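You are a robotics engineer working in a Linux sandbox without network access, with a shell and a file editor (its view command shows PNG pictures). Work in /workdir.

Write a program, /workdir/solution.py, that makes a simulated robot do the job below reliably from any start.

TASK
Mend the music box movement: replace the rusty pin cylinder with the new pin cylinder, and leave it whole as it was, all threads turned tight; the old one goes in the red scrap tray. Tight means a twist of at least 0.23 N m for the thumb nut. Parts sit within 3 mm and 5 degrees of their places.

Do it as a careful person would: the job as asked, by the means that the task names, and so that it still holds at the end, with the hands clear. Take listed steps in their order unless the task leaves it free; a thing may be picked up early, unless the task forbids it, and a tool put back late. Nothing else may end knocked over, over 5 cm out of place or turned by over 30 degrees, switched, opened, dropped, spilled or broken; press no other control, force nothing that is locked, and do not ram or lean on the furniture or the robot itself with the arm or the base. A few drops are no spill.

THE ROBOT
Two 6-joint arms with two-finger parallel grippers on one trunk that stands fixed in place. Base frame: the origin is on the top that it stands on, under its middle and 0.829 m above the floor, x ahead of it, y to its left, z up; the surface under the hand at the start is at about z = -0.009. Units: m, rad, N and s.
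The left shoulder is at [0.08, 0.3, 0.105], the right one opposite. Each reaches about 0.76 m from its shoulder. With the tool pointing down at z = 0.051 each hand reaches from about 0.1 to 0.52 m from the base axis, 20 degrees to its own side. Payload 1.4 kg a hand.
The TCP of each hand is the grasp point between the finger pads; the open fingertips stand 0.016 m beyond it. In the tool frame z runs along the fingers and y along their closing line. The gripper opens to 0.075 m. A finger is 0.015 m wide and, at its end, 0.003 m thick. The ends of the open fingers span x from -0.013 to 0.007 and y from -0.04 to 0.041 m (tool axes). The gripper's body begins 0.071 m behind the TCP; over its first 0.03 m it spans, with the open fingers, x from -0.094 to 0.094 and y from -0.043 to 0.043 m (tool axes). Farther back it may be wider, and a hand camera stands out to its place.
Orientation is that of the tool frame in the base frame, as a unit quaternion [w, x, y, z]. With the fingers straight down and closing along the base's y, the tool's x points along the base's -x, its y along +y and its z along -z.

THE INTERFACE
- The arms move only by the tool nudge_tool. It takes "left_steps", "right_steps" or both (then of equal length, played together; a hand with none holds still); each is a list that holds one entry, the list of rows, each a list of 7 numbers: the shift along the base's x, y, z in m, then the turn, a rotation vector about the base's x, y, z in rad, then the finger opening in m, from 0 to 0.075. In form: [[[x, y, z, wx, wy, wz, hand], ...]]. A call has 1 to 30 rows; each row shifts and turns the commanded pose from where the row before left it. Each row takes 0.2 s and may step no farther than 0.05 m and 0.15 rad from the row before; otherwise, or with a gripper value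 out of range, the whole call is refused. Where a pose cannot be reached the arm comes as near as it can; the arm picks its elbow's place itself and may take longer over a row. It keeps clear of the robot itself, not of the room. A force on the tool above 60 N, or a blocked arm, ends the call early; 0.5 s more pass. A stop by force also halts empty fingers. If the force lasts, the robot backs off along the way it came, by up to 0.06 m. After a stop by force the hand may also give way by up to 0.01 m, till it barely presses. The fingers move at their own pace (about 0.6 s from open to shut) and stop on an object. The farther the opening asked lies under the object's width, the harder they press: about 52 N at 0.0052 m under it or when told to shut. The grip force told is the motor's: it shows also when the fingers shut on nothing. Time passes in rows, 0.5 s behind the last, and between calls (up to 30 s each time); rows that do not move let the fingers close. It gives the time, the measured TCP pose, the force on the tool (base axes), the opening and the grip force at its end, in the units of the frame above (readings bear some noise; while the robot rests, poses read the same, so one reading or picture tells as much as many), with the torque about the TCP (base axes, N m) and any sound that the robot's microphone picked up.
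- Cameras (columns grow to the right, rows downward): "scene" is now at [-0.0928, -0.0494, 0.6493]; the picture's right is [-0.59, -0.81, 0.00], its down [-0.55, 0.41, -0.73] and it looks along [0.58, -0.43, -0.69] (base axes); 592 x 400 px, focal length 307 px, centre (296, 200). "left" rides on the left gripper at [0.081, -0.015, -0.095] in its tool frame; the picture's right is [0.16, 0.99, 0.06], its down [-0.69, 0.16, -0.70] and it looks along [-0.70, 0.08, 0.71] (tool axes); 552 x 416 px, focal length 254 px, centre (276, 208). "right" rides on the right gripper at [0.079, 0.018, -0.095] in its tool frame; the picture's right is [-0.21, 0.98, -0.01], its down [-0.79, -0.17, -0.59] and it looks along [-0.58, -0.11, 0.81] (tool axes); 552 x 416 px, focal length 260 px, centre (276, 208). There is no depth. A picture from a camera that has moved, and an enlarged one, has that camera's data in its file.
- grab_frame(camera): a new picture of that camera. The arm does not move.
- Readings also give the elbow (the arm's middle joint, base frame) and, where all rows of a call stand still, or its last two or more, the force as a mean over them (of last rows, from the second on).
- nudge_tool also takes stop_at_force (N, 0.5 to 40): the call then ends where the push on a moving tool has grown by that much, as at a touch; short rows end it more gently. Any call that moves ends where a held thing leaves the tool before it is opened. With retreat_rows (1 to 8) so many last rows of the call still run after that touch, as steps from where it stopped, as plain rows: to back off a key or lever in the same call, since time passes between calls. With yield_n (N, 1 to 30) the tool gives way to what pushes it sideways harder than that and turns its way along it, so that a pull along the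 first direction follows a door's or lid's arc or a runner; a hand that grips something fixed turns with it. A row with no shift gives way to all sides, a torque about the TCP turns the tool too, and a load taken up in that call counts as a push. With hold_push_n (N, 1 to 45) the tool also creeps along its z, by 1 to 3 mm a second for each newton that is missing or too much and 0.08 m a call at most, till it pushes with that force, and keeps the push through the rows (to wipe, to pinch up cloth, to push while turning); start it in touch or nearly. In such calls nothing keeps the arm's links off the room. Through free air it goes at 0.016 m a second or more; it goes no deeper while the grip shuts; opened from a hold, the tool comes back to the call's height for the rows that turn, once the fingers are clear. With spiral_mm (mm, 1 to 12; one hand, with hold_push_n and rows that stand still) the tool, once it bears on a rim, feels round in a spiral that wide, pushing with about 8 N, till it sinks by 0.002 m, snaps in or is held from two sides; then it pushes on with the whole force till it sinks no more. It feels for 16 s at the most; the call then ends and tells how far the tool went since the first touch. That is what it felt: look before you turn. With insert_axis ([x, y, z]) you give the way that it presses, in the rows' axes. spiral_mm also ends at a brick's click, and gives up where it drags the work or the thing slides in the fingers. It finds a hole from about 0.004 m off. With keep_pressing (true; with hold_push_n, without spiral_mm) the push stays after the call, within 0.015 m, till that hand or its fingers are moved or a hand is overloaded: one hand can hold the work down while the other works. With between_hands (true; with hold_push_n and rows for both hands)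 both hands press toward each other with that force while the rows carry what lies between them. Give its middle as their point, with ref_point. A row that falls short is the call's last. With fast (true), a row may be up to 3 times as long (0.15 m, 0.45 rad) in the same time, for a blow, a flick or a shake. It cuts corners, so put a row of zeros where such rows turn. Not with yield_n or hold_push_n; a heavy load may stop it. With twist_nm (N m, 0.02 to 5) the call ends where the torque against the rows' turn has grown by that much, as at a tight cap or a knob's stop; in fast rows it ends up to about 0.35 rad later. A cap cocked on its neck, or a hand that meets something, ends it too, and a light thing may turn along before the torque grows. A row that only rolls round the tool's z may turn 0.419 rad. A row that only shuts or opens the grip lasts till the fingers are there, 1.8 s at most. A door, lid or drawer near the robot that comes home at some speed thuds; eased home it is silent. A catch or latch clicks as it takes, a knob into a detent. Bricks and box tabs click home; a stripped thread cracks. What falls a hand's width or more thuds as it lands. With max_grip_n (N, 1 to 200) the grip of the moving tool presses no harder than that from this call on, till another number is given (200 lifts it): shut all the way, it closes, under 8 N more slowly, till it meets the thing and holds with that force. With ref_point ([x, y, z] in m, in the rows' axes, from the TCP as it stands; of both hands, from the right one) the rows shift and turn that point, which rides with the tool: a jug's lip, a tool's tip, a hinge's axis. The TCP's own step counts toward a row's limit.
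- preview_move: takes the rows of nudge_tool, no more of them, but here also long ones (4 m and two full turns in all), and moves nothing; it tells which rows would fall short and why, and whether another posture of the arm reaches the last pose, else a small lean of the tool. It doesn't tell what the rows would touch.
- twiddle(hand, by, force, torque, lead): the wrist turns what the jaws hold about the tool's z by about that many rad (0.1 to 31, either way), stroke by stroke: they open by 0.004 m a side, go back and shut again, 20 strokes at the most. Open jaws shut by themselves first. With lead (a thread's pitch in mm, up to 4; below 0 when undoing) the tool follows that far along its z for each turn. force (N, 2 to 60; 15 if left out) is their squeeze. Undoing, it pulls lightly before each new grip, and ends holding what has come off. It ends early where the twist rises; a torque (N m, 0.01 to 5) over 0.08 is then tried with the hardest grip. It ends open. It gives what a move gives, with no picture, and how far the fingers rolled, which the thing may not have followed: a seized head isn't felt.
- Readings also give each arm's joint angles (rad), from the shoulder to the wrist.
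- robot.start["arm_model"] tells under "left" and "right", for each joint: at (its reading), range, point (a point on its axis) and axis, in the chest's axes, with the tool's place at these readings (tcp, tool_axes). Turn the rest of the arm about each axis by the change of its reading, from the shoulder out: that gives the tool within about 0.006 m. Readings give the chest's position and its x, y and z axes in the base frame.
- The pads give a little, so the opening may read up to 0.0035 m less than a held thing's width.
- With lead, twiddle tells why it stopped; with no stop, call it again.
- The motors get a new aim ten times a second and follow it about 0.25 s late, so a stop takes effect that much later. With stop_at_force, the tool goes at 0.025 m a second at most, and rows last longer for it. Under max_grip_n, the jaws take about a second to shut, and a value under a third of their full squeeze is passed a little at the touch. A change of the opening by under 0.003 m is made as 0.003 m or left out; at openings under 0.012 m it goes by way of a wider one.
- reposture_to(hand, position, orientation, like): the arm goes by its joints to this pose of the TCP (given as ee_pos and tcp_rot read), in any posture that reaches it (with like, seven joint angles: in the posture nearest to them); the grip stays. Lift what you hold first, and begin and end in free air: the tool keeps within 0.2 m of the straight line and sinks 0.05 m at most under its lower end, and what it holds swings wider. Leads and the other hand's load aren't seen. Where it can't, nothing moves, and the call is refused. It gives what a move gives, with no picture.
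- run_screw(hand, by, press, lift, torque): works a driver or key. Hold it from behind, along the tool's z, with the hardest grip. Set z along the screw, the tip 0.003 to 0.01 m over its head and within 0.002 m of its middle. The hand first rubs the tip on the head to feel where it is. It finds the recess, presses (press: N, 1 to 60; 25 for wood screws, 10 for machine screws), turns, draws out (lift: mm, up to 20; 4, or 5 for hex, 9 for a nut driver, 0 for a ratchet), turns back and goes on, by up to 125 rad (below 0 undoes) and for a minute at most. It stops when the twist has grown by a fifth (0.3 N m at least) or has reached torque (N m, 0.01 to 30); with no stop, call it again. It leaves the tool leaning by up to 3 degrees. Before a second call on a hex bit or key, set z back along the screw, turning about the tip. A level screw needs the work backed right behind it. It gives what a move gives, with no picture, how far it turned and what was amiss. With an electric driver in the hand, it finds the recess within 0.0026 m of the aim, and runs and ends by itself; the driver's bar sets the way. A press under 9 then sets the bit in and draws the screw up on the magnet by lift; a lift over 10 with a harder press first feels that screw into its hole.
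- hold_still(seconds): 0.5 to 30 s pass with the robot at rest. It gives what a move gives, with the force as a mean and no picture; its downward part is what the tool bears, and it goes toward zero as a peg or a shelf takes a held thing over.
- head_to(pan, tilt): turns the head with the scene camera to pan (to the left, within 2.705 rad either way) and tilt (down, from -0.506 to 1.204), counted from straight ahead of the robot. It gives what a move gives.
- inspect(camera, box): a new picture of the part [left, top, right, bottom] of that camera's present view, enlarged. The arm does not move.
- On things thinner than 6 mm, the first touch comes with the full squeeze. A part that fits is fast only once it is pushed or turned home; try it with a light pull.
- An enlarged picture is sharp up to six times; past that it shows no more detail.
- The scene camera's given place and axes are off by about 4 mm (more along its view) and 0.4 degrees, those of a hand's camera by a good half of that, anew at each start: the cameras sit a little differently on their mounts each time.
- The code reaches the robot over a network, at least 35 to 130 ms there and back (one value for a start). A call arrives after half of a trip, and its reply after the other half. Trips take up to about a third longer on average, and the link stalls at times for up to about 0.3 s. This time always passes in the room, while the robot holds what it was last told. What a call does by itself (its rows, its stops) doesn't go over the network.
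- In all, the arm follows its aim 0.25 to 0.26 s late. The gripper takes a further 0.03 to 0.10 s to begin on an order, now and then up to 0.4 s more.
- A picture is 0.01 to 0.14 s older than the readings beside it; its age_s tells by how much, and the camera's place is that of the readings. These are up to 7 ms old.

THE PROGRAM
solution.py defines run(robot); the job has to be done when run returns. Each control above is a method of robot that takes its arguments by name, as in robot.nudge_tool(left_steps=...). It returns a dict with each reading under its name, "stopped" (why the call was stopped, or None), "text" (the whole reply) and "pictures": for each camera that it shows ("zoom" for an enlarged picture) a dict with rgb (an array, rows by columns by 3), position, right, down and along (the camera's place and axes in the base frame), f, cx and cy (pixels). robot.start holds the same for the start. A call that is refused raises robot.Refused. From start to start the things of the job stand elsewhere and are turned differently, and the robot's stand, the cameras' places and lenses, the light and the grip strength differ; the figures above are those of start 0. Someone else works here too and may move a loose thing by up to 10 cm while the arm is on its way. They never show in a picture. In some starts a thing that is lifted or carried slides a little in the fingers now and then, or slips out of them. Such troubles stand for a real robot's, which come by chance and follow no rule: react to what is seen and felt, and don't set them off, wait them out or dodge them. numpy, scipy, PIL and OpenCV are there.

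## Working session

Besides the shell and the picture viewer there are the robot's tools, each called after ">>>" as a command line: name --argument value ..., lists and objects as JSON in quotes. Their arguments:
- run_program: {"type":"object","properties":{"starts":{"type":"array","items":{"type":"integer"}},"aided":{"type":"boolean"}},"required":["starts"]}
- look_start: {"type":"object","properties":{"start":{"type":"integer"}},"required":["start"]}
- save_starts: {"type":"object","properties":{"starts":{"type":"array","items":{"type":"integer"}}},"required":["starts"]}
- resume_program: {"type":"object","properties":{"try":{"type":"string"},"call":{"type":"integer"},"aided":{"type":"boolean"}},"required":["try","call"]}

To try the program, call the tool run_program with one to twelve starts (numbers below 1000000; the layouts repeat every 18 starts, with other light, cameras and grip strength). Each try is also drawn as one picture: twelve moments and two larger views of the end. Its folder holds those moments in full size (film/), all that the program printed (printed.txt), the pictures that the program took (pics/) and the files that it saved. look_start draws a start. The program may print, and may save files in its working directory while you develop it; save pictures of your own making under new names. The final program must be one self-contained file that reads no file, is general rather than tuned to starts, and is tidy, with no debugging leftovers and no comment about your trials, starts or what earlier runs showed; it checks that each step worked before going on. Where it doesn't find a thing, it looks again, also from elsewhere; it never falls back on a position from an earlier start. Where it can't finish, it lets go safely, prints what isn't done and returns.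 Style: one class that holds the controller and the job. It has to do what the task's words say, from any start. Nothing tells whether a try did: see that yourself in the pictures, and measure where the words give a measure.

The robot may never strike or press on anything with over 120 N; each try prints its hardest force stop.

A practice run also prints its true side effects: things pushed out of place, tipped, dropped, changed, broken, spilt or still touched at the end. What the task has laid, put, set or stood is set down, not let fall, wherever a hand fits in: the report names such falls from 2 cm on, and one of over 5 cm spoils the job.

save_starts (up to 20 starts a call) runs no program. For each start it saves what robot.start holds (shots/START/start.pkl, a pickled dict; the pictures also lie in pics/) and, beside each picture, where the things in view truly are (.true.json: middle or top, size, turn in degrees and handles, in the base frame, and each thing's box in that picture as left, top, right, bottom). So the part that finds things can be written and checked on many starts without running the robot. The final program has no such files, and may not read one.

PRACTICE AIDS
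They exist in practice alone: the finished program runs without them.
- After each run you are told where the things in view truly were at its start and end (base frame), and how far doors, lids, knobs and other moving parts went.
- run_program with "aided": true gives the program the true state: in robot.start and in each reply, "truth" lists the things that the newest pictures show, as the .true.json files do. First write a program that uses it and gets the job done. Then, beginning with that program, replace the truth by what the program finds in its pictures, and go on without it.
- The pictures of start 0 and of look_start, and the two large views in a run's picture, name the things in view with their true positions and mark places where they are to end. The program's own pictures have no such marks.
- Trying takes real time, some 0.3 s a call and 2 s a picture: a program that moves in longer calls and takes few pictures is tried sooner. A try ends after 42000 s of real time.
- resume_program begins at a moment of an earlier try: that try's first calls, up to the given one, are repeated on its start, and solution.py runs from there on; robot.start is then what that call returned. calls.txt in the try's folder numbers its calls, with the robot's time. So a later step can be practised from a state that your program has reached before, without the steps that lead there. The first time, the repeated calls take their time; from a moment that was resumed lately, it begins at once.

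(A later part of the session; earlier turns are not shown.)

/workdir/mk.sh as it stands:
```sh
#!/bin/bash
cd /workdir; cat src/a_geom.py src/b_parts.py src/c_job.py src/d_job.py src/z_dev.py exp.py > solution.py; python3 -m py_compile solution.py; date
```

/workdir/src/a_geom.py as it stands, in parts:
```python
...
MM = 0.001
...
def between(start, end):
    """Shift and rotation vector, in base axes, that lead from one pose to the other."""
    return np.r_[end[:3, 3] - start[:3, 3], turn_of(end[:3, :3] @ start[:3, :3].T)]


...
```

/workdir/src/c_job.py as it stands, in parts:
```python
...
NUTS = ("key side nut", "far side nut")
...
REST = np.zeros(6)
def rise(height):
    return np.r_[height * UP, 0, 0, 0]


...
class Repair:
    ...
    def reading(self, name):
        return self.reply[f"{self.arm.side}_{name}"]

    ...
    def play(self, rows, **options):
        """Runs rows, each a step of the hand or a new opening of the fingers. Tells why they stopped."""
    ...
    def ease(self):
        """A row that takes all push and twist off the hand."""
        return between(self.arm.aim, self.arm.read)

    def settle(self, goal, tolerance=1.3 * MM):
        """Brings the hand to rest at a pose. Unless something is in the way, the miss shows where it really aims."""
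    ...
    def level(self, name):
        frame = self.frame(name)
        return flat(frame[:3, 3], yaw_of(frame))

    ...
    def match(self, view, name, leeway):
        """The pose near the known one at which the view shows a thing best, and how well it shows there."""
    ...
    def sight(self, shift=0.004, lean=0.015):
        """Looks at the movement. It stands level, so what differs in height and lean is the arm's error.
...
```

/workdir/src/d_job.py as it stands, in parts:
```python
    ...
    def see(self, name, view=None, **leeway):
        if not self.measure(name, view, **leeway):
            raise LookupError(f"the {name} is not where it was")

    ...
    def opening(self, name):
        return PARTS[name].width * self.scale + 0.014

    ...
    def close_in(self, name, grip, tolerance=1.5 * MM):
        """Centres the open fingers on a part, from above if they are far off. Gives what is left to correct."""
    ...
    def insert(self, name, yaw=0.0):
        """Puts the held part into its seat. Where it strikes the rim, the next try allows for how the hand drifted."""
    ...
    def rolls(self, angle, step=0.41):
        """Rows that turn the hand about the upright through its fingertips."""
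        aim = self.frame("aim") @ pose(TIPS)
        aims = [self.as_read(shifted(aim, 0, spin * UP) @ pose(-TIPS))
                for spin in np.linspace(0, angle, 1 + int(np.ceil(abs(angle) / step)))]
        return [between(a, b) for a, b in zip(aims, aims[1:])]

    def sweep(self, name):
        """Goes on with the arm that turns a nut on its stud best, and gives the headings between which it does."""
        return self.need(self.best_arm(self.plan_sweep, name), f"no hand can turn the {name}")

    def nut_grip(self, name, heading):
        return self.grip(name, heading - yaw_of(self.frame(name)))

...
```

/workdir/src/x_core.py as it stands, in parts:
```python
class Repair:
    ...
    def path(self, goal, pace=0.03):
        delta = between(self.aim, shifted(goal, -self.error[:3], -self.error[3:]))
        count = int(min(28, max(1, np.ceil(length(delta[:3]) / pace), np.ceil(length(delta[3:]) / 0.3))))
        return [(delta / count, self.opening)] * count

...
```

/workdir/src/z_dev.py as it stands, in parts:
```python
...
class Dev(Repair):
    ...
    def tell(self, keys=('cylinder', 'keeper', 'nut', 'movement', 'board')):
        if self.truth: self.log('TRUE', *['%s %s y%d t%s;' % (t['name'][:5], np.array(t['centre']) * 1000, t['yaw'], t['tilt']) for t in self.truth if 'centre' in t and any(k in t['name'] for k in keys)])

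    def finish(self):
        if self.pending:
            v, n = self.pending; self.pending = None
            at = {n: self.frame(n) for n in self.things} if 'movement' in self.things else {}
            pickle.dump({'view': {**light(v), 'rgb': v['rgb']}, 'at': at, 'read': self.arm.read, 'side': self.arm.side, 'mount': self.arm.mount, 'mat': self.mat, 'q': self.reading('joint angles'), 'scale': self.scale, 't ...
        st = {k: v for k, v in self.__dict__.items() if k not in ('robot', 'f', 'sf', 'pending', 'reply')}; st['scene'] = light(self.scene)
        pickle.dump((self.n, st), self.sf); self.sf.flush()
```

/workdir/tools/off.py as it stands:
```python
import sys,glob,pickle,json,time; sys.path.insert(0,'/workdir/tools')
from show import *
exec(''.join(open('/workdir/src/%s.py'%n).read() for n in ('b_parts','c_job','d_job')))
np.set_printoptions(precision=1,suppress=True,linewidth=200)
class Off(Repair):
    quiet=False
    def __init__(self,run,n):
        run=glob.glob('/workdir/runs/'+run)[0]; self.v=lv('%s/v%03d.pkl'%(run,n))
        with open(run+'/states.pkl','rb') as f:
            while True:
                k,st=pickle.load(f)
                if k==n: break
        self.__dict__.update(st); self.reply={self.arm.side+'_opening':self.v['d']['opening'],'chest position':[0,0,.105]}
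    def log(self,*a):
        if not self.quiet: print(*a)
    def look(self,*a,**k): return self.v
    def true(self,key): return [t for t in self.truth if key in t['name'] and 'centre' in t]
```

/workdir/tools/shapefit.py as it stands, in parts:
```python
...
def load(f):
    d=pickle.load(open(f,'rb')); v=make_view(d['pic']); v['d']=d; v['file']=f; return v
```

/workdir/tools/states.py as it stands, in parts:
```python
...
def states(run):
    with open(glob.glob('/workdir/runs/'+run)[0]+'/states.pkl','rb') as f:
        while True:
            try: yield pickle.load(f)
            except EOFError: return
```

```bash
cd /workdir && ./lgs 032_start52 305 440 150
```

```text
 #305 g40 tw l=[-9.6 2.3 -3.5] [4.1 -8.2 -148.7] n10 op0 -> [383.3 48.6 79.6] [-4 -1.1 -77.2] F [2 0 0] Mz 0.07 op 22.4 34 
 #306 l=[9.6 -2.3 4.5] [-4 8.3 148.7] n20 op37 -> [389.9 47.2 79.3] [-3.2 -1.1 70.5] F [-1 0 -2] Mz -0.01 op 37.2 0 
#307 far side [0.9 4.1 -0.9] S0.72 hand [-5.5 0.2 3.5]
 #308 l=[0.8 4.2 4] [-0.1 -0.8 -0.7] n12 op37 -> [392.2 51 85.1] [-3.2 -2 69.9] F [0 0 0] Mz -0.01 op 37.2 0 
#309 far side [0.5 0.1 -0.3] S0.70 hand [-1.4 0.7 9.3]
 #310 g40 tw l=[-9.5 0.8 -5.8] [4.2 -8.2 -148.7] n10 op0 -> [384.3 51.5 81.5] [-3.9 -0.7 -78] F [-1 0 3] Mz 0.12 op 22.1 35 
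 #311 l=[9.1 -0.7 4.6] [-4.1 8.2 148.7] n20 op37 -> [390.6 51.2 83.3] [-3.1 -1.9 69.9] F [0 0 -1] Mz 0.01 op 37.2 0 
#312 far side [0.3 2.6 -0.1] S0.70 hand [-4.3 -0.1 7.7]
 #313 l=[0.8 2.6 0.1] [0 -0.1 -0.1] n12 op37 -> [392.4 53.7 84.5] [-3.4 -2.2 69.7] F [-2 1 0] Mz -0.01 op 37.2 0 
#314 far side [0.1 0.4 -0.2] S0.69 hand [-1.7 0.6 9.3]
 #315 g40 tw l=[-9.3 -0.2 -5.8] [4.2 -8.2 -148.7] n10 op0 -> [385.4 56.1 81.5] [-3.6 -1 -78] F [7 -4 4] Mz 0.06 op 22.1 34 
 #316 l=[9 0.5 4.6] [-4.2 8.2 148.7] n20 op37 -> [391.7 53.7 83.2] [-3.4 -2.1 69.8] F [2 -2 1] Mz -0.03 op 38.0 0 
#317 far side [1.3 4.8 0.1] S0.72 hand [-6.9 0.4 7.9]
 #318 l=[1.7 5 0.5] [0.1 0 0] n12 op37 -> [393 59.7 82.3] [-3.2 -2 69.7] F [3 -2 1] Mz 0.0 op 38.0 0 
#319 far side [-0.2 -0.3 -0.5] S0.72 hand [-1 -0.8 7.3]
 #320 g40 tw l=[-8.7 -1.5 -4.4] [4.3 -8.1 -148.7] n10 op0 -> [385.9 58.1 79.4] [-4.2 -0.7 -78] F [5 -2 1] Mz 0.02 op 21.8 34 
 #321 l=[9.1 0.9 4.5] [-4.2 8.2 148.7] n20 op37 -> [392.1 58.5 83.2] [-3.2 -2 69.6] F [2 0 0] Mz -0.04 op 37.7 0 
#322 far side [0.2 1.6 -0.3] S0.74 hand [-3.9 -0.4 8.5]
 #323 l=[0.2 1.5 -0.3] [0 -0.1 0] n12 op37 -> [392.8 60.2 82.9] [-3.2 -2.1 69.8] F [-1 -1 0] Mz 0.0 op 37.7 0 
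#324 far side [0 -0.1 0] S0.73 hand [-2 -0.6 8.4]
 #325 g40 tw l=[-8.5 -0.7 -5.1] [4.3 -8.1 -148.7] n10 op0 -> [386.2 59.4 79.9] [-4.2 -0.8 -78.2] F [5 -3 3] Mz 0.04 op 21.8 34 
 #326 l=[9.1 0.8 4.5] [-4.3 8.2 148.7] n20 op37 -> [393.7 60.1 81.5] [-3.3 -1.7 69.7] F [1 -1 -1] Mz 0.02 op 38.0 0 
#327 far side [0.5 1.4 -0.2] S0.71 hand [-3.3 -0.2 7.3]
 #328 g40 tw l=[-8.5 0.2 -4.4] [4.3 -8.1 -148.7] n10 op0 -> [387.2 62.2 78.4] [-3.4 -0.8 -78.2] F [3 -1 1] Mz 0.07 op 21.8 34 
 #329 l=[9.1 0.9 4.5] [-4.3 8.1 148.7] n20 op37 -> [394 61.2 82.5] [-3.3 -1.9 69.7] F [2 -2 1] Mz 0.02 op 38.0 0 
#330 far side [1.3 1.1 -0.7] S0.71 hand [-3.5 -0.7 8.7]
 #331 l=[1.4 1.4 -0.6] [0 -0.1 0] n12 op37 -> [396.1 63 83.9] [-3.4 -2.1 69.8] F [-2 1 -1] Mz -0.02 op 38.0 0 
#332 far side [-0.3 0 -0.2] S0.73 hand [-1.1 0.9 10.5]
 #333 g40 tw l=[-9.7 -1 -6.7] [4.4 -8.1 -148.7] n10 op0 -> [387.9 61.8 81] [-4.3 -0.8 -77.9] F [1 0 1] Mz 0.01 op 22.1 34 
 #334 l=[9.1 1 4.6] [-4.3 8.1 148.7] n20 op37 -> [396.1 62.9 80.7] [-3.3 -2 69.8] F [1 -2 1] Mz 0.0 op 36.9 0 
#335 far side [0.4 1.3 0] S0.72 hand [-2.8 1.2 7.1]
 #336 g40 tw l=[-9.5 0.1 -4.2] [4.4 -8.1 -148.7] n10 op0 -> [388.1 63.8 77.5] [-3.7 -0.9 -77.9] F [5 -2 2] Mz 0.01 op 22.1 35 
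 #337 l=[9.1 1 4.6] [-4.3 8.1 148.7] n20 op37 -> [394.2 64.1 79.1] [-3.2 -1.8 69.8] F [2 -1 0] Mz -0.03 op 37.2 0 
#338 far side [0.1 0.3 -0.2] S0.71 hand [-2.5 -1.1 6.1]
 #339 l=[1.1 0.4 0] [0.1 -0.1 0] n12 op37 -> [396.5 63.7 80.9] [-3.3 -2.1 70.1] F [1 -1 0] Mz 0.0 op 37.2 0 
#340 far side [0.3 0.4 -0.1] S0.70 hand [-2.3 0.8 7.9]
 #341 g40 tw l=[-9.3 -0.2 -4.8] [4.4 -8.1 -148.7] n10 op0 -> [388.1 65.8 77.8] [-3.9 -1 -77.9] F [3 -2 3] Mz 0.06 op 22.4 35 
 #342 l=[9.1 0.9 4.5] [-4.4 8.1 148.7] n20 op37 -> [395.1 64.2 79.8] [-3.2 -1.7 69.8] F [-3 1 -1] Mz -0.02 op 37.2 0 
#343 far side [-0.1 3 -0.6] S0.75 hand [-5.3 0.6 7.1]
 #344 l=[0.3 3.2 -0.3] [0.1 0 -0.1] n12 op37 -> [395.3 68 78.2] [-3 -1.8 69.8] F [-2 0 -2] Mz 0.02 op 37.2 0 
 #345 l=[0.6 -0.1 1.4] [-0.1 -0.2 0] n12 op37 -> [396.9 67.1 81.1] [-3.3 -2.3 69.6] F [0 0 -1] Mz -0.02 op 37.2 0 
#346 far side [-0.2 -0.3 -0.1] S0.72 hand [-1.4 1.3 8.7]
 #347 g40 tw l=[-9.8 -0.7 -5.3] [4.5 -8 -148.7] n10 op0 -> [388.2 66.2 78.2] [-4.6 -0.9 -77.9] F [1 2 0] Mz 0.05 op 22.4 35 
 #348 l=[9 0.9 4.5] [-4.4 8.1 148.7] n20 op37 -> [396 67.6 79.5] [-3.2 -2.1 69.9] F [2 -1 0] Mz 0.01 op 37.4 0 
#349 far side [0.7 0.5 0] S0.71 hand [-2.3 -0.3 6.9]
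 #350 g40 tw l=[-8.6 -0.6 -4.1] [4.5 -8 -148.7] n10 op0 -> [389.2 71.2 75.8] [-3 -0.7 -77.6] F [1 1 1] Mz 0.06 op 22.4 34 
 #351 l=[9 1 4.5] [-4.4 8.1 148.7] n20 op37 -> [397 68.4 82.8] [-3.3 -2.3 69.6] F [1 0 1] Mz -0.01 op 37.4 0 
#352 far side [0.1 4 -0.8] S0.72 hand [-4.9 2 11.1]
 #353 l=[0.7 4.1 -0.8] [0.1 0 0.1] n12 op37 -> [397.4 71.2 81.5] [-3.3 -2.3 69.5] F [0 0 0] Mz -0.01 op 37.4 0 
 #354 l=[-0.3 0.6 -1.1] [0.1 0.1 0.1] n12 op37 -> [396.4 72 78.4] [-3.2 -2.1 69.9] F [-1 0 -1] Mz 0.02 op 37.4 0 
#355 far side [0 0.3 0.1] S0.73 hand [-2.1 -0.3 6.7]
 #356 g40 tw l=[-8.7 -0.7 -3.9] [4.5 -8 -148.7] n10 op0 -> [388.9 72.2 75.3] [-4.7 -1.1 -77.8] F [-1 2 0] Mz 0.05 op 22.4 35 
 #357 l=[9.1 1 4.5] [-4.5 8 148.7] n20 op37 -> [396.6 72.5 80.2] [-3.1 -2 69.9] F [0 0 -1] Mz 0.05 op 37.4 0 
#358 far side [0.4 0.7 -0.3] S0.73 hand [-2.5 -0.4 8.5]
 #359 g40 tw l=[-8.6 -0.5 -5.1] [4.5 -8 -148.7] n21 op0 -> [388 72.9 76.5] [-4.4 -1 -77.9] F [-6 6 0] Mz 0.03 op 22.1 35 
 #360 l=[9.2 1 4.4] [-4.5 8 148.7] n20 op37 -> [396.4 73.2 77.9] [-2.9 -1.7 69.8] F [-2 1 -1] Mz 0.0 op 37.2 0 
#361 far side [-0.3 0.2 -0.3] S0.72 hand [-1.9 -0.2 6.8]
 #362 g40 tw l=[-8.9 -0.8 -3.9] [4.5 -8 -148.7] n21 op0 -> [388.5 72.6 74.9] [-4.2 -1 -77.9] F [-3 4 0] Mz 0.07 op 22.1 35 
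 #363 l=[9.2 1 4.4] [-4.5 8 148.7] n20 op37 -> [397 72.4 78.6] [-3.2 -1.7 69.9] F [1 -1 0] Mz 0.03 op 37.2 0 
#364 far side [0.6 0.6 -0.7] S0.73 hand [-3.2 0.3 7.9]
 #365 g40 tw l=[-8.9 0.1 -4.7] [4.5 -7.9 -148.7] n21 op0 -> [388.7 74.3 75] [-4.1 -1.3 -77.8] F [-4 4 0] Mz 0.06 op 21.8 35 
 #366 l=[9.2 1.1 4.4] [-4.5 8 148.7] n20 op37 -> [397.4 73.6 78.8] [-3.1 -1.7 69.7] F [0 0 0] Mz -0.01 op 38.0 0 
#367 far side [-0.1 -0.5 -0.4] S0.71 hand [-1.5 0.1 8.6]
 #368 g40 tw l=[-9.4 -1.1 -5.2] [4.6 -7.9 -148.7] n21 op0 -> [389.3 72.7 75.3] [-4.4 -1.1 -77.8] F [-4 4 0] Mz 0.02 op 21.8 34 
 #369 l=[9.3 1.1 4.4] [-4.5 8 148.7] n20 op37 -> [397.6 74 78.4] [-3 -1.5 69.8] F [-1 0 -1] Mz 0.0 op 37.7 0 
#370 far side [0.3 0.8 -0.6] S0.73 hand [-2.2 -0.2 8.7]
 #371 g40 tw l=[-9 -0.7 -5.3] [4.6 -7.9 -148.7] n21 op0 -> [389.3 73.3 74.8] [-4.3 -1.3 -77.8] F [-1 2 0] Mz 0.03 op 21.8 34 
 #372 l=[9.3 1.1 4.4] [-4.5 8 148.7] n20 op37 -> [398 74.6 77.9] [-3 -1.5 70] F [-3 1 -1] Mz -0.05 op 38.0 0 
#373 far side [-0.1 -0.3 -0.2] S0.71 hand [-1.2 0.1 8.6]
 #374 g40 tw l=[-9.5 -1.3 -5.2] [4.6 -7.9 -148.7] n21 op0 -> [394.6 71.3 76] [-4.5 -2.5 11.5] F [4 -3 2] Mz -0.19 op 21.8 35  10 (left hand): TWIST; R
 #375 l=[0 0 0] [0 0 0] n1 op37 -> [394.9 71.5 76] [-4.5 -2.5 12] F [3 -1 2] Mz -0.03 op 38.0 0 
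 #376 l=[0.8 1.8 -0.6] [0.8 1.3 12.3] n12 op37 -> [394.9 72.1 74.6] [-3.2 -2 24.8] F [2 -2 0] Mz 0.03 op 38.0 0 
#377 movement [6.8 -1.6 -4.8] [0.5 0.3 0.4] S0.19 hand [11.5 -61.4 74.2]
movement [22.2 4.7 -0.1] [0.2 0.1 20.5] S0.69* hand [-5.1 -61.2 69.4]
far side [0.3 0.4 -0.2] S0.80 hand [-3.4 0.5 7.6]
#378 far side [-0.3 -0.2 0.3] S0.70 hand [-3 0.4 7.3]
 #379 l=[2.2 0.5 1.4] [-0.4 0.9 16.7] n12 op37 -> [396.5 73 74.7] [-2.9 -1.7 41.4] F [3 0 0] Mz -0.02 op 38.0 0 
#380 far side [-0.3 0.2 -0.4] S0.69 hand [-2.2 0 6.8]
 #381 g200 l=[0 0 -18] [0 0 0] n4 op0 -> [396.6 73.1 73.8] [-3.2 -2.4 41.4] F [5 -3 11] Mz -0.05 op 21.8 58 
 #382 l=[-0.2 -0.1 -2] [0.1 -0.2 -4] n1 op0 -> [396.1 72.9 73.6] [-3.6 -2.5 39.7] F [3 -2 8] Mz 0.21 op 21.8 58 
 #383 l=[-0.2 -0.1 -2] [0.1 -0.2 -4] n1 op0 -> [394.1 72.8 73.1] [-3.7 -2.6 35.8] F [-3 1 6] Mz 0.23 op 21.8 57 
 #384 l=[-0.2 0 -2] [0.1 -0.2 -4] n1 op0 -> [392.8 74.1 72.9] [-4 -2.6 31.4] F [-3 0 7] Mz 0.16 op 21.8 58 
 #385 l=[-0.3 0 -2] [0.1 -0.2 -4] n1 op0 -> [392 74.7 72.5] [-4 -2.6 27.3] F [-4 2 7] Mz 0.18 op 21.8 58 
 #386 l=[-0.3 0 -2] [0.1 -0.2 -4] n1 op0 -> [391.4 75.7 72.2] [-3.7 -2.5 23.1] F [-5 2 8] Mz 0.18 op 21.8 57 
 #387 l=[-0.3 0 -2] [0.1 -0.2 -4] n1 op0 -> [390.2 75.9 71.7] [-3.3 -2.4 19.5] F [-5 1 9] Mz 0.21 op 21.8 58 
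 #388 l=[-0.3 0 -2] [0.1 -0.2 -4] n1 op0 -> [389.8 76 71.6] [-3.6 -2.5 16.2] F [-4 2 10] Mz 0.28 op 21.8 57 
 #389 l=[-0.3 0 -2] [0.1 -0.2 -4] n1 op0 -> [389.5 77.1 71] [-3.5 -2.4 11.9] F [-7 2 10] Mz 0.23 op 21.8 58 
 #390 l=[-5.3 4.3 29.4] [-0.7 -0.5 2.7] n2 op37 -> [390 77.6 73.7] [-3.6 -2.6 12.2] F [1 0 0] Mz -0.03 op 37.7 0 
TWISTS [0.0 0.0 0.16 0.18 0.11 0.12 0.12 0.16 0.23 0.18] 0.055
#391 movement [-0.9 8.9 -7.7] [-0.7 0.9 -0.1] S0.17 hand [-21.4 -55.3 76.8]
movement [-21.4 -1.2 -25.8] [0 -2.6 -23.6] S0.37* hand [0.6 -61.9 94.7]
#392 far side [-5.2 5 -0.1] S0.69 hand [-1.9 0.7 6.8]
 #393 l=[2.5 1.1 4.8] [-0.6 2.1 29.2] n13 op37 -> [391.2 78.9 74.2] [-2.8 -1.8 41.3] F [0 -1 0] Mz 0.01 op 37.7 0 
 #394 l=[0.5 -0.4 1] [-0.1 -0.1 -0.1] n12 op37 -> [393.2 78.3 74.3] [-2.8 -2.4 41.4] F [0 0 0] Mz 0.0 op 37.7 0 
 #395 l=[-0.7 -0.1 0.9] [-0.1 0.2 -0.2] n12 op37 -> [392.2 79 75.7] [-2.8 -2 41.1] F [1 -1 0] Mz 0.04 op 37.7 0 
#396 far side [-0.1 0.8 -0.2] S0.72 hand [-1.8 0.7 8]
 #397 g200 l=[0 0 -18] [0 0 0] n4 op0 -> [391.4 78.5 74.8] [-3.2 -2.5 41] F [6 -3 10] Mz -0.05 op 21.8 57 
 #398 l=[-0.2 -0.1 -2] [0.1 -0.2 -4] n1 op0 -> [390.8 77.7 74.6] [-3.8 -3 39] F [3 -2 7] Mz 0.11 op 21.8 57 
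 #399 l=[-0.2 -0.1 -2] [0.1 -0.2 -4] n1 op0 -> [390.5 77.3 74.2] [-4.4 -3.1 35.7] F [-5 2 5] Mz 0.26 op 21.8 58 
 #400 l=[-0.2 0 -2] [0.1 -0.2 -4] n1 op0 -> [389.8 77.4 73.7] [-4.2 -3 31.5] F [-2 -1 9] Mz 0.26 op 21.8 58 
 #401 l=[-0.2 0 -2] [0.1 -0.2 -4] n1 op0 -> [389.2 78.5 73.7] [-4.6 -3 27.7] F [-6 4 7] Mz 0.25 op 21.8 58 
 #402 l=[-0.3 0 -2] [0.1 -0.2 -4] n1 op0 -> [388.4 78.5 73.5] [-4.3 -3 24] F [-3 2 8] Mz 0.33 op 21.8 58 
 #403 l=[-0.3 0 -2] [0.1 -0.2 -4] n1 op0 -> [387.9 79.4 73.1] [-4.2 -3.1 19.7] F [-5 3 8] Mz 0.34 op 21.8 57 
 #404 l=[-0.3 0 -2] [0.1 -0.2 -4] n1 op0 -> [387.5 80.1 72.9] [-4.2 -2.9 15.2] F [0 1 12] Mz 0.19 op 21.8 58 
 #405 l=[-0.3 0 -2] [0.1 -0.2 -4] n1 op0 -> [386.9 80.9 72.7] [-4.3 -3 12] F [-5 2 10] Mz 0.38 op 21.8 57 
 #406 l=[-3.2 2.4 30.7] [-1.4 -0.8 3] n2 op37 -> [386.5 81 75.1] [-4.4 -3 12.1] F [2 -1 0] Mz -0.05 op 38.0 0 
TWISTS [0.0 0.0 0.06 0.2 0.2 0.2 0.28 0.29 0.14 0.32] 0.055
#407 movement [7 -8.4 -1.4] [1.3 0.4 0.8] S0.14 hand [-24.8 -70.1 73]
movement [26.9 -24 25.1] [-2.3 1.3 -13.7] S0.22 hand [-42.5 -89.3 47.1]
#408 far side [-2.5 0.9 0.4] S0.69 hand [-2.5 -1.1 7.8]
 #409 l=[2.4 -1 3.3] [0 2.8 29] n13 op37 -> [389.3 78.9 75] [-3.3 -2.1 41.1] F [3 -2 2] Mz -0.01 op 38.0 0 
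#410 far side [0.5 1.8 0] S0.72 hand [-3.8 2.2 7]
 #411 l=[0.6 2.5 0.6] [0.1 0 0] n12 op37 -> [388.6 82 75.2] [-2.7 -1.9 41.2] F [0 0 -1] Mz -0.02 op 38.0 0 
 #412 l=[0.8 -0.1 0.5] [-0.1 -0.1 0] n12 op37 -> [389.2 81.9 75.6] [-2.9 -2 41.1] F [0 0 -1] Mz -0.03 op 38.0 0 
#413 far side [0.1 0.3 -0.2] S0.72 hand [-2.2 0.1 8.1]
 #414 g200 l=[0 0 -18] [0 0 0] n4 op0 -> [389.1 81.9 74.6] [-3.6 -2.4 41.3] F [5 -1 9] Mz -0.07 op 21.8 58 
 #415 l=[-0.2 -0.1 -2] [0.1 -0.2 -4] n1 op0 -> [388.3 80.7 74.4] [-4.1 -2.6 39.3] F [-2 0 5] Mz 0.3 op 21.8 58 
 #416 l=[-0.2 -0.1 -2] [0.1 -0.2 -4] n1 op0 -> [388.2 80 74.2] [-4.3 -2.6 36.3] F [-7 3 5] Mz 0.35 op 21.8 58 
 #417 l=[-0.2 0 -2] [0.1 -0.2 -4] n1 op0 -> [387.7 80.6 74.2] [-4.5 -2.6 32.3] F [0 0 8] Mz 0.34 op 21.8 58 
 #418 l=[-0.2 0 -2] [0.1 -0.2 -4] n1 op0 -> [387.3 81.6 73.8] [-4.5 -2.5 27.9] F [-4 2 7] Mz 0.29 op 21.8 58 
 #419 l=[-0.3 0 -2] [0.1 -0.2 -4] n1 op0 -> [387 82 73.5] [-4.5 -2.6 24.2] F [-4 2 8] Mz 0.4 op 21.8 57 
 #420 l=[-0.3 0 -2] [0.1 -0.2 -4] n1 op0 -> [386.7 82.1 73.4] [-4.8 -2.6 20.9] F [0 -1 10] Mz 0.45 op 21.8 57 
 #421 l=[-0.3 0 -2] [0.1 -0.2 -4] n1 op0 -> [386.7 81.2 73] [-5.2 -2.9 17] F [-2 2 9] Mz 0.4 op 21.8 57 
 #422 l=[-0.3 0 -2] [0.1 -0.2 -4] n1 op0 -> [386.3 81.7 72.9] [-5.4 -2.9 12.7] F [-2 2 12] Mz 0.47 op 21.8 58 
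 #423 l=[-1.2 0.1 30.9] [-2.6 -0.7 3.8] n2 op37 -> [385.9 83 74.1] [-5.7 -2.7 13.1] F [-1 0 0] Mz -0.01 op 38.0 0 
TWISTS [0.0 0.0 0.24 0.3 0.29 0.24 0.34 0.4 0.34 0.42] 0.055
#424 movement [5.7 13.1 2.6] [-0.7 -0.2 -1.1] S0.12 hand [-25.6 -46.5 68]
movement [29.2 -24.7 25] [-2.4 0.9 -13.7] S0.23 hand [-42.4 -88.7 47.7]
#425 far side [-0.7 -2.1 -0.1] S0.71 hand [-2.9 -2.8 7.1]
 #426 l=[3.1 -1.7 2.8] [1.2 3 28.2] n13 op37 -> [389.8 80.7 76] [-2.8 -1.9 41.3] F [-2 1 -2] Mz -0.01 op 38.0 0 
#427 far side [0 1.3 -0.1] S0.72 hand [-1.8 1.2 8.6]
 #428 g200 l=[0 0 -18] [0 0 0] n4 op0 -> [389.5 80.4 75.2] [-3.2 -2.4 41.2] F [3 0 8] Mz -0.02 op 21.6 57 
 #429 l=[-0.2 -0.1 -2] [0.1 -0.2 -4] n1 op0 -> [388.6 79.9 75] [-3.3 -2.6 40] F [2 0 8] Mz 0.26 op 21.6 57 
 #430 l=[-0.2 -0.1 -2] [0.1 -0.2 -4] n1 op0 -> [388.4 79.1 74.8] [-4.2 -2.8 36] F [-2 1 6] Mz 0.34 op 21.6 57 
 #431 l=[-0.2 0 -2] [0.1 -0.2 -4] n1 op0 -> [388 79.3 74.6] [-4.4 -3 32.8] F [-2 3 6] Mz 0.32 op 21.6 58 
 #432 l=[-0.2 0 -2] [0.1 -0.2 -4] n1 op0 -> [387.7 79.4 74.3] [-4.7 -3 29] F [-4 2 8] Mz 0.39 op 21.6 58 
 #433 l=[-0.3 0 -2] [0.1 -0.2 -4] n1 op0 -> [387.1 80 74.2] [-4.6 -3 24.4] F [-2 1 9] Mz 0.36 op 21.6 57 
 #434 l=[-0.3 0 -2] [0.1 -0.2 -4] n1 op0 -> [386.7 80.5 74] [-4.7 -3.1 20.8] F [0 1 12] Mz 0.39 op 21.6 57 
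 #435 l=[-0.3 0 -2] [0.1 -0.2 -4] n1 op0 -> [386.3 81.4 73.3] [-4.7 -2.9 16.1] F [-4 3 10] Mz 0.37 op 21.6 57 
 #436 l=[-0.3 0 -2] [0.1 -0.2 -4] n1 op0 -> [386.1 82.4 73.1] [-4.7 -3 12.3] F [-4 2 10] Mz 0.37 op 21.6 57 
 #437 l=[-1.5 2.2 30.9] [-1.9 -0.9 3.2] n2 op37 -> [385.7 82.8 74.6] [-5 -3 12.6] F [7 -2 1] Mz 0.02 op 37.7 0 
TWISTS [0.0 0.0 0.2 0.29 0.26 0.34 0.3 0.34 0.32 0.32] 0.055
#438 movement [-6.2 0.7 -7] [0.4 -0.3 -0.5] S0.11 hand [-11 -57.2 77.6]
movement [28.9 -25.3 24.8] [-3 1.3 -14.2] S0.23 hand [-41.6 -89.8 47.4]
TRUE new p [335 57 45] y-150 t0; beari [339 49 58] y-150 t0; thumb [388 88 59] y30 t0; thumb [310 -118 9] y144 t0; rusty [328 -233 19] y-79 t4;
===== 7 screw_on key side nut after call 438
 #439 l=[-77.7 -214.1 -15.8] [-0.9 1.6 1.1] n13 op37 -> [311.1 -129.4 66.4] [-6.7 -2.1 13.5] F [-1 2 0] Mz -0.02 op 37.7 0 
#440 key side [-4.4 -1.2 5.1] [-0.4 -0.6 0] S0.79 hand [6.6 0.8 41.8]
```

```bash
cd /workdir && ls runs/032_start52 | grep -v "^v[0-9]" ; sed -n 381,383p runs/032_start52/calls.txt | cut -c1-600; cat tools/borne.py tools/states.py; ls tools; python3 - <<'EOF'
import pickle
d=pickle.load(open('/workdir/shots/0/start.pkl','rb'))
import numpy as np
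np.set_printoptions(precision=3,suppress=True,linewidth=200)
for k,v in d['arm_model']['right'].items(): print(k,np.array(v).round(3).tolist())
EOF
```

```text
calls.txt
film
film.png
log.txt
pics
printed.txt
solution.py
states.pkl
381 770.7 s nudge_tool
382 771.5 s nudge_tool
383 772.3 s nudge_tool
import sys; sys.path.insert(0,'/workdir/tools')
from off import *
def borne_im(view,shape,f,others,sc=1):
    p,d=outline(view,shape,f,others); px,nr=across(view,carry(f,p),d@f[:3,:3].T); o,w=nearest_edges(view,px,nr,2)
    b=w*np.exp(-(o/1.5)**2); im=cv2.resize(view['rgb'],None,fx=sc,fy=sc)
    for q,x,ww in zip(px,b,w): cv2.circle(im,tuple(np.int32((q+.5)*sc)),1,(0,255,0) if x>.5 else (0,120,255) if ww>.5 else (255,0,255),-1)
    print(len(p),b.mean().round(2),w.mean().round(2)); return im
import sys; sys.path.insert(0,'/workdir/tools')
from off import *
def states(run):
    with open(glob.glob('/workdir/runs/'+run)[0]+'/states.pkl','rb') as f:
        while True:
            try: yield pickle.load(f)
            except EOFError: return
borne.py
ed.py
lay.py
lib.py
mont.py
off.py
plan.py
shapefit.py
show.py
states.py
summ.py
at [0.009, 0.446, 0.0, 1.287, 1.43, 1.562, 0.01]
range [[-2.583, 3.019], [-1.536, 2.059], [0.0, 0.0], [0.035, 3.054], [-1.536, 1.536], [0.035, 3.107], [-2.059, 2.059]]
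point [[0.06, -0.3, -0.041], [0.08, -0.3, 0.0], [0.08, -0.3, 0.0], [0.194, -0.299, 0.238], [0.445, -0.296, 0.258], [0.483, -0.296, 0.183], [0.443, -0.296, 0.149]]
axis [[0.0, 0.0, 1.0], [-0.009, 1.0, 0.0], [0.0, 0.0, 0.0], [-0.009, 1.0, 0.0], [-0.009, 1.0, 0.0], [-1.0, -0.009, 0.021], [-0.021, 0.009, -1.0]]Traceback (most recent call last):
  File "<stdin>", line 5, in <module>
numpy._core._exceptions._UFuncOutputCastingError: Cannot cast ufunc 'multiply' output from dtype('float64') to dtype('bool') with casting rule 'same_kind'
```

```bash
cd /workdir && cat > tools/stiff.py <<'EOF'
import sys,re; sys.path.insert(0,'/workdir/tools')
from states import *
A=[];B=[];tag=[]
for run in ['032_start52','032_start44','030_start39','030_start40','030_start41','030_start42','030_start43','030_start45']:
    L={}
    for l in open('/workdir/runs/%s/log.txt'%run):
        m=re.match(r'\s+#(\d+) .*F \[([^\]]*)\] Mz (\S+)',l)
        if m and 'RESET' not in l and 'op0' in l and ' n1 ' in l: L[int(m[1])]=np.r_[np.array(m[2].split(),float),float(m[3])]
    for n,st in states(run):
        if n in L:
            a=st['arm']; J=np.delete(a.jacobian,2,1); d=between(a.read,a.aim); dq=np.linalg.solve(J,d)
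            M=np.linalg.inv(J.T)*dq
            A.append(M[[0,1,2,5]]); B.append(-L[n]); tag.append((run,n,dq)); del L[n]
A=np.array(A);B=np.array(B); W=np.array([1,1,1,15])
K=np.linalg.lstsq((A*W[:,None]).reshape(-1,6),(B*W).ravel(),rcond=None)[0]
np.set_printoptions(precision=2)
print(K,len(B),(A@K-B).std(0),B.std(0),(A@K-B).mean(0))
for i in range(0,len(B),14): print(tag[i][:2],tag[i][2]*1000,B[i],A[i]@K)
EOF
python3 tools/stiff.py
```

```text
[30.99 45.22 19.77 38.04 34.11  7.82] 296 [2.25 1.65 1.72 0.07] [2.4  1.82 4.29 0.33] [-0.17  0.04  0.27 -0.02]
('032_start52', 164) [ -4.14   7.28  26.33 -26.    -4.82  -3.01] [-0.   -0.   -4.    0.04] [-1.7   2.8  -5.26  0.12]
('032_start52', 388) [  6.03  57.41  21.64 -63.75   4.04 -46.36] [  4.    -2.   -10.    -0.28] [  2.28  -1.01 -11.49  -0.36]
('032_start52', 419) [ 10.24  44.58  31.45 -54.03  18.16 -46.31] [ 4.  -2.  -8.  -0.4] [ -0.04  -0.26 -10.66  -0.23]
('032_start44', 136) [-1.98 -3.56  4.8  -5.41  0.59  1.35] [ 6.    3.   -1.   -0.03] [-1.77 -1.24 -1.23 -0.01]
('032_start44', 332) [ -0.05  34.87  23.77 -47.91   0.02  54.77] [ 3.    5.   -5.   -0.41] [-1.37 -0.25 -9.08 -0.3 ]
('032_start44', 437) [  1.11  23.35  32.61 -35.23  -2.51 -39.61] [-0.   -2.   -6.    0.22] [-2.66 -3.15 -7.96  0.34]
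('030_start39', 175) [-3.56 -0.31 -0.33 -1.38 -2.14 -2.73] [ 1.   -0.   -0.   -0.03] [-0.01 -0.41 -0.17  0.03]
('030_start39', 337) [ -4.52  25.2   37.76 -46.19  -6.12  39.27] [-2.   -1.   -9.   -0.25] [-2.64 -0.82 -9.71 -0.29]
('030_start39', 366) [  4.55  23.41  30.78 -31.06   1.96 -41.79] [ 3.   -0.   -0.    0.37] [-3.01 -3.1  -7.46  0.23]
('030_start40', 190) [ 1.56 -0.39  0.94 -0.92  3.27  4.31] [-0.   -1.   -0.   -0.04] [-0.21  0.24 -0.16 -0.03]
('030_start40', 366) [ -9.77  38.88  34.42 -43.93  -5.92  46.87] [  2.    -0.   -10.    -0.35] [ 0.68  0.44 -9.55 -0.35]
('030_start40', 397) [  5.95  31.08  20.63 -27.     8.45 -50.72] [-0.   -0.   -8.    0.42] [ 0.9   0.18 -5.72  0.36]
('030_start41', 282) [ -8.2   44.53  21.53 -27.84  -7.77  64.95] [ 3.    4.   -6.   -0.49] [ 1.97  2.35 -5.77 -0.48]
('030_start41', 379) [  5.09  29.07  17.43 -22.64   8.41 -55.01] [ 4.   -0.   -3.    0.43] [ 0.95 -0.   -4.76  0.41]
('030_start42', 225) [-0.16  1.22 -0.21 -1.7  -0.12  2.2 ] [ 2.  2.  1. -0.] [ 0.11  0.16 -0.35 -0.02]
('030_start42', 357) [-13.26  44.06  35.13 -49.13 -17.2   38.3 ] [  4.   -1.  -11.   -0.4] [  2.22   0.35 -10.84  -0.37]
('030_start42', 384) [  6.63  23.06  35.69 -43.63   4.86 -44.72] [-0.   -2.   -7.    0.35] [-2.96 -1.93 -9.04  0.24]
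('030_start43', 228) [ 0.6   0.91  0.72 -1.98  0.99  2.63] [-0.   -0.   -1.    0.02] [ 0.    0.21 -0.44 -0.01]
('030_start43', 370) [ -8.2   47.64  44.2  -61.16  -3.77  67.92] [  1.   -0.  -16.   -0.6] [  2.44   1.35 -13.42  -0.52]
('030_start45', 135) [  2.61  16.48  23.23 -30.29   1.75   2.2 ] [-1.   -1.   -7.   -0.03] [ 0.56  0.89 -7.42 -0.02]
('030_start45', 356) [ -5.43  31.49  38.15 -51.87  -1.93  49.98] [ -0.     1.   -10.    -0.36] [ -1.33   0.66 -10.76  -0.46]
('030_start45', 383) [  1.39  31.22  26.05 -33.96  -2.72 -47.33] [ 3.    1.   -6.    0.34] [ 0.46 -0.51 -7.21  0.28]
```

```bash
cd /workdir && ./lgs 032_start52 16 34 170; ./lgs 032_start52 81 105 170
```

```text
#16 movement [-2.8 -7.9 -0.7] [-2.4 1 2.4] S0.73 hand [1.5 -14.9 109.9]
TRUE new p [420 -215 25] y-79 t0; beari [387 -3 58] y-86 t0; thumb [373 57 60] y-60 t0; thumb [383 -65 59] y19 t0; rusty [378 -4 45] y-86 t0;
===== 0 take_off key side nut after call 16
 #17 r=[19.2 -60.3 -13.7] [1.1 5.7 -120.6] n10 op37 -> [380.3 -65.4 100.8] [-2.6 2.1 -75.8] F [6 3 2] Mz 0.03 op 38.0 0 
#18 movement [0.8 -2.2 -1.9] [0.1 0 -0.1] S0.80 hand [57.7 10.7 99.5]
key side [-0.1 -0.4 0] S0.88 hand [-4.8 2.3 38]
 #19 r=[0.5 -2.7 -9.9] [0.1 0.1 -0.1] n12 op37 -> [382 -69.6 90.9] [-2 2.1 -76.3] F [-5 -3 -2] Mz 0.01 op 38.0 0 
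 #20 r=[0.5 0.4 -21.1] [0.1 -0.2 -0.1] n12 op37 -> [382.5 -68.2 71] [-1.9 1.8 -76.9] F [0 0 0] Mz 0.05 op 38.0 0 
#21 key side [-0.8 1.5 0.1] S0.79 hand [-0.4 -0.2 8.6]
 #22 g200 r=[0 0 -18] [0 0 0] n4 op0 -> [383.1 -69.4 70.5] [-1.5 1.5 -77.2] F [6 5 9] Mz 0.0 op 22.1 57 
 #23 r=[0 -1.7 1.4] [1.4 1.5 45.8] n8 op0 -> [382.7 -70.8 72.5] [-0.8 1.1 -32.6] F [-2 0 6] Mz -0.04 op 22.1 57 
 #24 r=[0 1.7 16.6] [-1.4 -1.5 -45.8] n4 op37 -> [386.1 -66.9 68.3] [-1.9 2.4 -76.3] F [4 2 0] Mz 0.02 op 37.2 0 
#25 key side [0.2 -3.4 0.2] S0.80 hand [-4.2 -4.2 5.6]
 #26 r=[-0.3 -2.3 -0.1] [0 0 0.3] n12 op37 -> [383.2 -71.1 68.4] [-1.9 1.9 -76.6] F [0 0 0] Mz -0.03 op 37.2 0 
 #27 r=[-0.5 0.2 1.4] [0 -0.1 0.1] n12 op37 -> [382.4 -70.4 71.4] [-1.9 1.8 -76.5] F [1 -1 -1] Mz 0.02 op 37.2 0 
#28 key side [0.3 0.5 -0.2] S0.81 hand [-1.1 0.1 8.7]
 #29 g40 r=[5.5 0.3 1] [6 7.7 229] n13 op0 -> [387.3 -69.7 74.1] [-1.8 1.8 151.9] F [0 0 0] Mz 0.03 op 22.1 35 
 #30 r=[-5.5 0 -0.8] [-6 -7.7 -229] n23 op37 -> [382.6 -71.2 72.3] [-1.7 1.7 -76.5] F [2 1 0] Mz 0.03 op 37.2 0 
#31 key side [1.2 -1.1 0.9] S0.81 hand [-1.6 1.3 9.2]
 #32 g40 r=[6 0.6 0.7] [6 7.7 229] n13 op0 -> [388.2 -69.7 74.5] [-1.9 1.2 151.3] F [2 0 1] Mz -0.05 op 21.8 34 
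 #33 r=[-5.1 -0.4 -0.8] [-6 -7.7 -229] n23 op37 -> [382.6 -70.8 69.5] [-2.1 2 -76.5] F [2 0 0] Mz -0.02 op 37.7 0 
#34 key side [0 0.7 0.5] S0.79 hand [-1.2 1.4 5.7]
#81 key side [-0.7 -0.3 0.1] [-1 1.1 0] S0.83 hand [-4.1 0.4 33.7]
TRUE new p [420 -215 25] y-79 t0; beari [401 -13 58] y-90 t0; thumb [391 49 60] y-64 t0; thumb [310 -118 9] y144 t0; rusty [391 -12 45] y-90 t0;
===== 1 take_off far side nut after call 81
 #82 r=[-1.7 -171.3 92.4] [0.1 2.7 -11] n10 op37 -> [309.1 -296 144.1] [-0.3 4 2.1] F [-1 0 -2] Mz -0.05 op 38.0 0 
 #83 l=[-3 -307.5 0.3] [-6.5 -9.5 -43.1] n13 op60 -> [394.1 -11.9 122] [-8.1 -8.4 -42.9] F [-4 4 -3] Mz 0.03 op 60.1 0 
#84 calib [-5.4 -1.3 5] 0.71
 #85 l=[-20 -0.2 0] [1.6 1.7 -1.8] n3 op60 -> [375.3 -13.1 114.1] [-6.2 -5.8 -44.6] F [5 -4 2] Mz 0.05 op 60.1 0 
#86 movement [-6.8 -17 5.1] [-4.2 -0.7 3.2] S0.67* hand [-5.2 -1.2 106.8]
 #87 l=[10.4 55.3 -9.2] [4.7 2.2 -34.6] n5 op37 -> [385.6 41.4 104.1] [-3.1 -0.9 -79.3] F [6 -4 2] Mz 0.07 op 38.0 0 
#88 movement [0.4 1.6 -0.9] [-0.8 0.1 0.3] S0.76 hand [-61.3 -5.9 97.5]
far side [0.3 -1.6 -0.1] S0.82 hand [0.4 0.9 37.1]
 #89 l=[0.9 1.2 -31.5] [-0.8 0.1 0.2] n13 op37 -> [385.8 44.8 71.3] [-4.2 -0.7 -79.2] F [0 0 0] Mz -0.03 op 38.0 0 
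 #90 l=[0.3 -0.4 2.4] [-0.2 -0.2 0] n12 op37 -> [385.5 44.6 76] [-4.5 -1.2 -79.1] F [-3 3 -2] Mz -0.04 op 38.0 0 
#91 far side [-1.9 -1.5 0.2] S0.59* hand [-3.6 -0.8 8.7]
 #92 l=[-1.5 -1.8 -0.3] [0 0 -0.3] n12 op37 -> [385.2 42.5 76.9] [-4.9 -1.3 -79.4] F [1 -1 1] Mz 0.01 op 38.0 0 
#93 far side [0.8 0.2 -0.1] S0.61* hand [-1.2 0.3 9.5]
 #94 g200 l=[0 0 -18] [0 0 0] n4 op0 -> [385.1 42.5 76.3] [-5.7 -2 -79.5] F [5 -4 10] Mz 0.04 op 21.8 58 
 #95 l=[1.1 -1.6 0.9] [-0.9 3.3 45.7] n8 op0 -> [387.4 41.7 76] [-5.4 -3.5 -34.7] F [2 -1 6] Mz -0.07 op 21.8 58 
 #96 l=[-1.1 1.7 17.1] [0.9 -3.4 -45.7] n4 op37 -> [384.9 45 72.5] [-4 -0.6 -78.5] F [6 -6 1] Mz 0.04 op 38.0 0 
#97 far side [-0.5 -0.2 1.1] S0.62 hand [-4.2 -0.3 4.7]
 #98 l=[-0.2 0.1 0.1] [0.2 0.1 0] n12 op37 -> [384.8 42.2 77.4] [-4.8 -1.3 -79.6] F [1 -2 1] Mz 0.04 op 38.0 0 
#99 far side [0.5 0.8 -1] S0.64 hand [-0.4 0.6 9.9]
 #100 g40 l=[4.8 1.7 5.1] [-3.9 10.9 148.5] n10 op0 -> [393.1 46.4 80.9] [-3.2 -2.9 68.2] F [2 -2 0] Mz -0.08 op 22.4 35 
 #101 l=[-4.5 -0.9 -5.9] [3.9 -10.8 -148.5] n20 op37 -> [384.3 43.7 73.6] [-4.5 -0.9 -79.6] F [2 -1 1] Mz -0.03 op 37.4 0 
#102 far side [-0.4 0 0.7] S0.60* hand [-1.8 0.7 5.5]
 #103 g40 l=[4.9 0.8 8.2] [-3.9 10.8 148.5] n10 op0 -> [391.7 45.5 76.9] [-3.4 -2.6 68.4] F [-3 1 -3] Mz -0.09 op 22.6 35 
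 #104 l=[-4.5 -0.9 -5.9] [3.9 -10.8 -148.5] n20 op37 -> [384.2 43.9 76.5] [-4.5 -0.9 -79.6] F [5 -3 2] Mz -0.08 op 37.4 0 
#105 far side [-0.8 -0.4 0.8] S0.60* hand [-2.5 0.1 7.4]
```

```bash
cd /workdir && cat > exp.py <<'EOF'
def run(robot):
    j=Dev(robot, resume=('032_start52',21)); name=NUTS[0]; D=[]
    def rec(tag):
        D.append((tag,j.arm.aim,j.arm.read,j.arm.jacobian,np.r_[j.reading('ft_force'),j.reading('moment')]))
    try:
        a,b=j.sweep(name); h=(a+b)/2+.5
        j.settle(j.level(name)@j.nut_grip(name,h))
        j.close_in(name,j.nut_grip(name,h),1.2*MM)
        j.play([0],max_grip_n=200)
        for s in [-1]*8+[1]*8:
            j.play([rise(s*.008)]); rec('z')
        j.play([j.ease(),j.opening(name)],fast=True); j.see(name,j.sight()); j.tell(('movement','nut'))
        j.close_in(name,j.nut_grip(name,h),1.2*MM)
        j.play([0],max_grip_n=200)
        J=j.arm.jacobian; C=J@np.diag(1/np.array([31,45,1,20,38,34,7.8]))@J.T
        for s in [-1]*6:
            j.play([C[:,2]*s*4]); rec('c')
        j.see(name,j.sight())
        for _ in range(8):
            j.play([np.r_[0,0,0,0,0,-.05]]); rec('t')
            if j.reading('moment')[2]>.7: break
        j.see(name,j.sight()); j.tell(('movement','nut'))
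        j.play([j.ease(),j.opening(name)],fast=True); j.see(name,j.sight()); j.tell(('movement','nut'))
        j.close_in(name,j.nut_grip(name,h),1.2*MM)
        j.play([0],max_grip_n=200)
        j.play([REST]*5,hold_push_n=25); j.log(j.reply['text'])
        j.play([REST]*2)
        j.play([REST]*3+j.rolls(0.4,0.05),hold_push_n=25); j.log(j.reply['text'])
        j.play([REST]*3+j.rolls(-0.8,0.04),hold_push_n=25,twist_nm=.35); j.log(j.reply['text'])
        j.play([REST]*2)
        j.arm.aim=j.arm.read
        j.play([j.opening(name)],fast=True); j.see(name,j.sight()); j.tell(('movement','nut'))
    finally:
        j.finish(); pickle.dump(D,open('D.pkl','wb'))
EOF
./mk.sh
```

```text
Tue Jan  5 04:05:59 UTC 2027
```

>>> resume_program --try "032_start52" --call 21 --aided true

```text
start 52: the program ran to its end; ended at 87 s after 57 calls; force stops 0; side effects: music keeper is still touched; picture: runs/033_start52/film.png
truly, at the start (base frame, m): new pin cylinder middle [0.42, -0.215, 0.025], turned -79.0 degrees; bearing keeper middle [0.387, -0.003, 0.058], turned -86.0 degrees; thumb nut middle [0.373, 0.057, 0.06], turned -60.0 degrees; thumb nut middle [0.383, -0.065, 0.059], turned 19.0 degrees; rusty pin cylinder middle [0.378, -0.004, 0.045], turned -86.0 degrees; red scrap tray top [0.328, -0.23, 0.007], turned -79.0 degrees; roller heater switch middle [0.415, 0.3, 0.023], turned to -0.0 degrees (shut 0.0, open 50.0); roller heater lid middle [0.469, 0.387, 0.097], turned to -0.0 degrees (shut 0.0, open 95.0); curling wand switch middle [0.366, -0.392, 0.04], turned to -0.0 degrees (shut 0.0, open 50.0); red scrap tray middle [0.328, -0.23, 0.01], turned -79.0 degrees; roller heater middle [0.47, 0.387, 0.03], turned -79.0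 degrees; wax heat dial middle [0.417, 0.147, 0.035], turned to 0.0 degrees (shut 0.0, open 140.0); wax warmer middle [0.503, 0.164, 0.033], turned -79.0 degrees; rechargeable cell middle [0.497, -0.4, 0.004], turned -75.0 degrees; hair dryer middle [0.281, 0.366, 0.031], turned -79.0 degrees; curling wand middle [0.39, -0.489, 0.014], turned -79.0 degrees
truly, at the end (base frame, m): new pin cylinder middle [0.42, -0.216, 0.025], turned -79.0 degrees; bearing keeper middle [0.386, -0.006, 0.058], turned -85.0 degrees; thumb nut middle [0.373, 0.056, 0.06], turned -60.0 degrees; thumb nut middle [0.382, -0.067, 0.059], turned -22.0 degrees; rusty pin cylinder middle [0.378, -0.005, 0.044], turned -86.0 degrees; red scrap tray top [0.328, -0.231, 0.007], turned -79.0 degrees; music box movement middle [0.372, -0.006, 0.033], turned -86.0 degrees; repair board middle [0.352, -0.11, 0.012], turned -79.0 degrees; roller heater switch middle [0.415, 0.3, 0.023], turned to -0.0 degrees (shut 0.0, open 50.0); roller heater lid middle [0.469, 0.387, 0.097], turned to -0.0 degrees (shut 0.0, open 95.0); roller heater middle [0.47, 0.387, 0.03], turned -79.0 degrees; wax heat dial middle [0.417, 0.147, 0.035], turned to 0.0 degrees (shut 0.0, open 140.0); red scrap tray middle [0.328, -0.231, 0.01], turned -79.0 degrees; wax warmer middle [0.503, 0.164, 0.033], turned -79.0 degrees; hair dryer middle [0.281, 0.366, 0.031], turned -79.0 degrees; nail lamp middle [0.553, -0.04, 0.048], turned -79.0 degrees
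truly, parts that move: roller heater switch turns from 0 (shut) to 50 (open) degrees: -0 at the start, -0 to -0 on the way, -0 at the end; roller heater lid turns from 0 (shut) to 95 (open) degrees: -0 at the start, -0 to -0 on the way, -0 at the end; curling wand switch turns from 0 (shut) to 50 (open) degrees: -0 at the start, -0 to -0 on the way, -0 at the end; wax heat dial turns from 0 (shut) to 140 (open) degrees: 0 at the start, 0 to 0 on the way, 0 at the end
```

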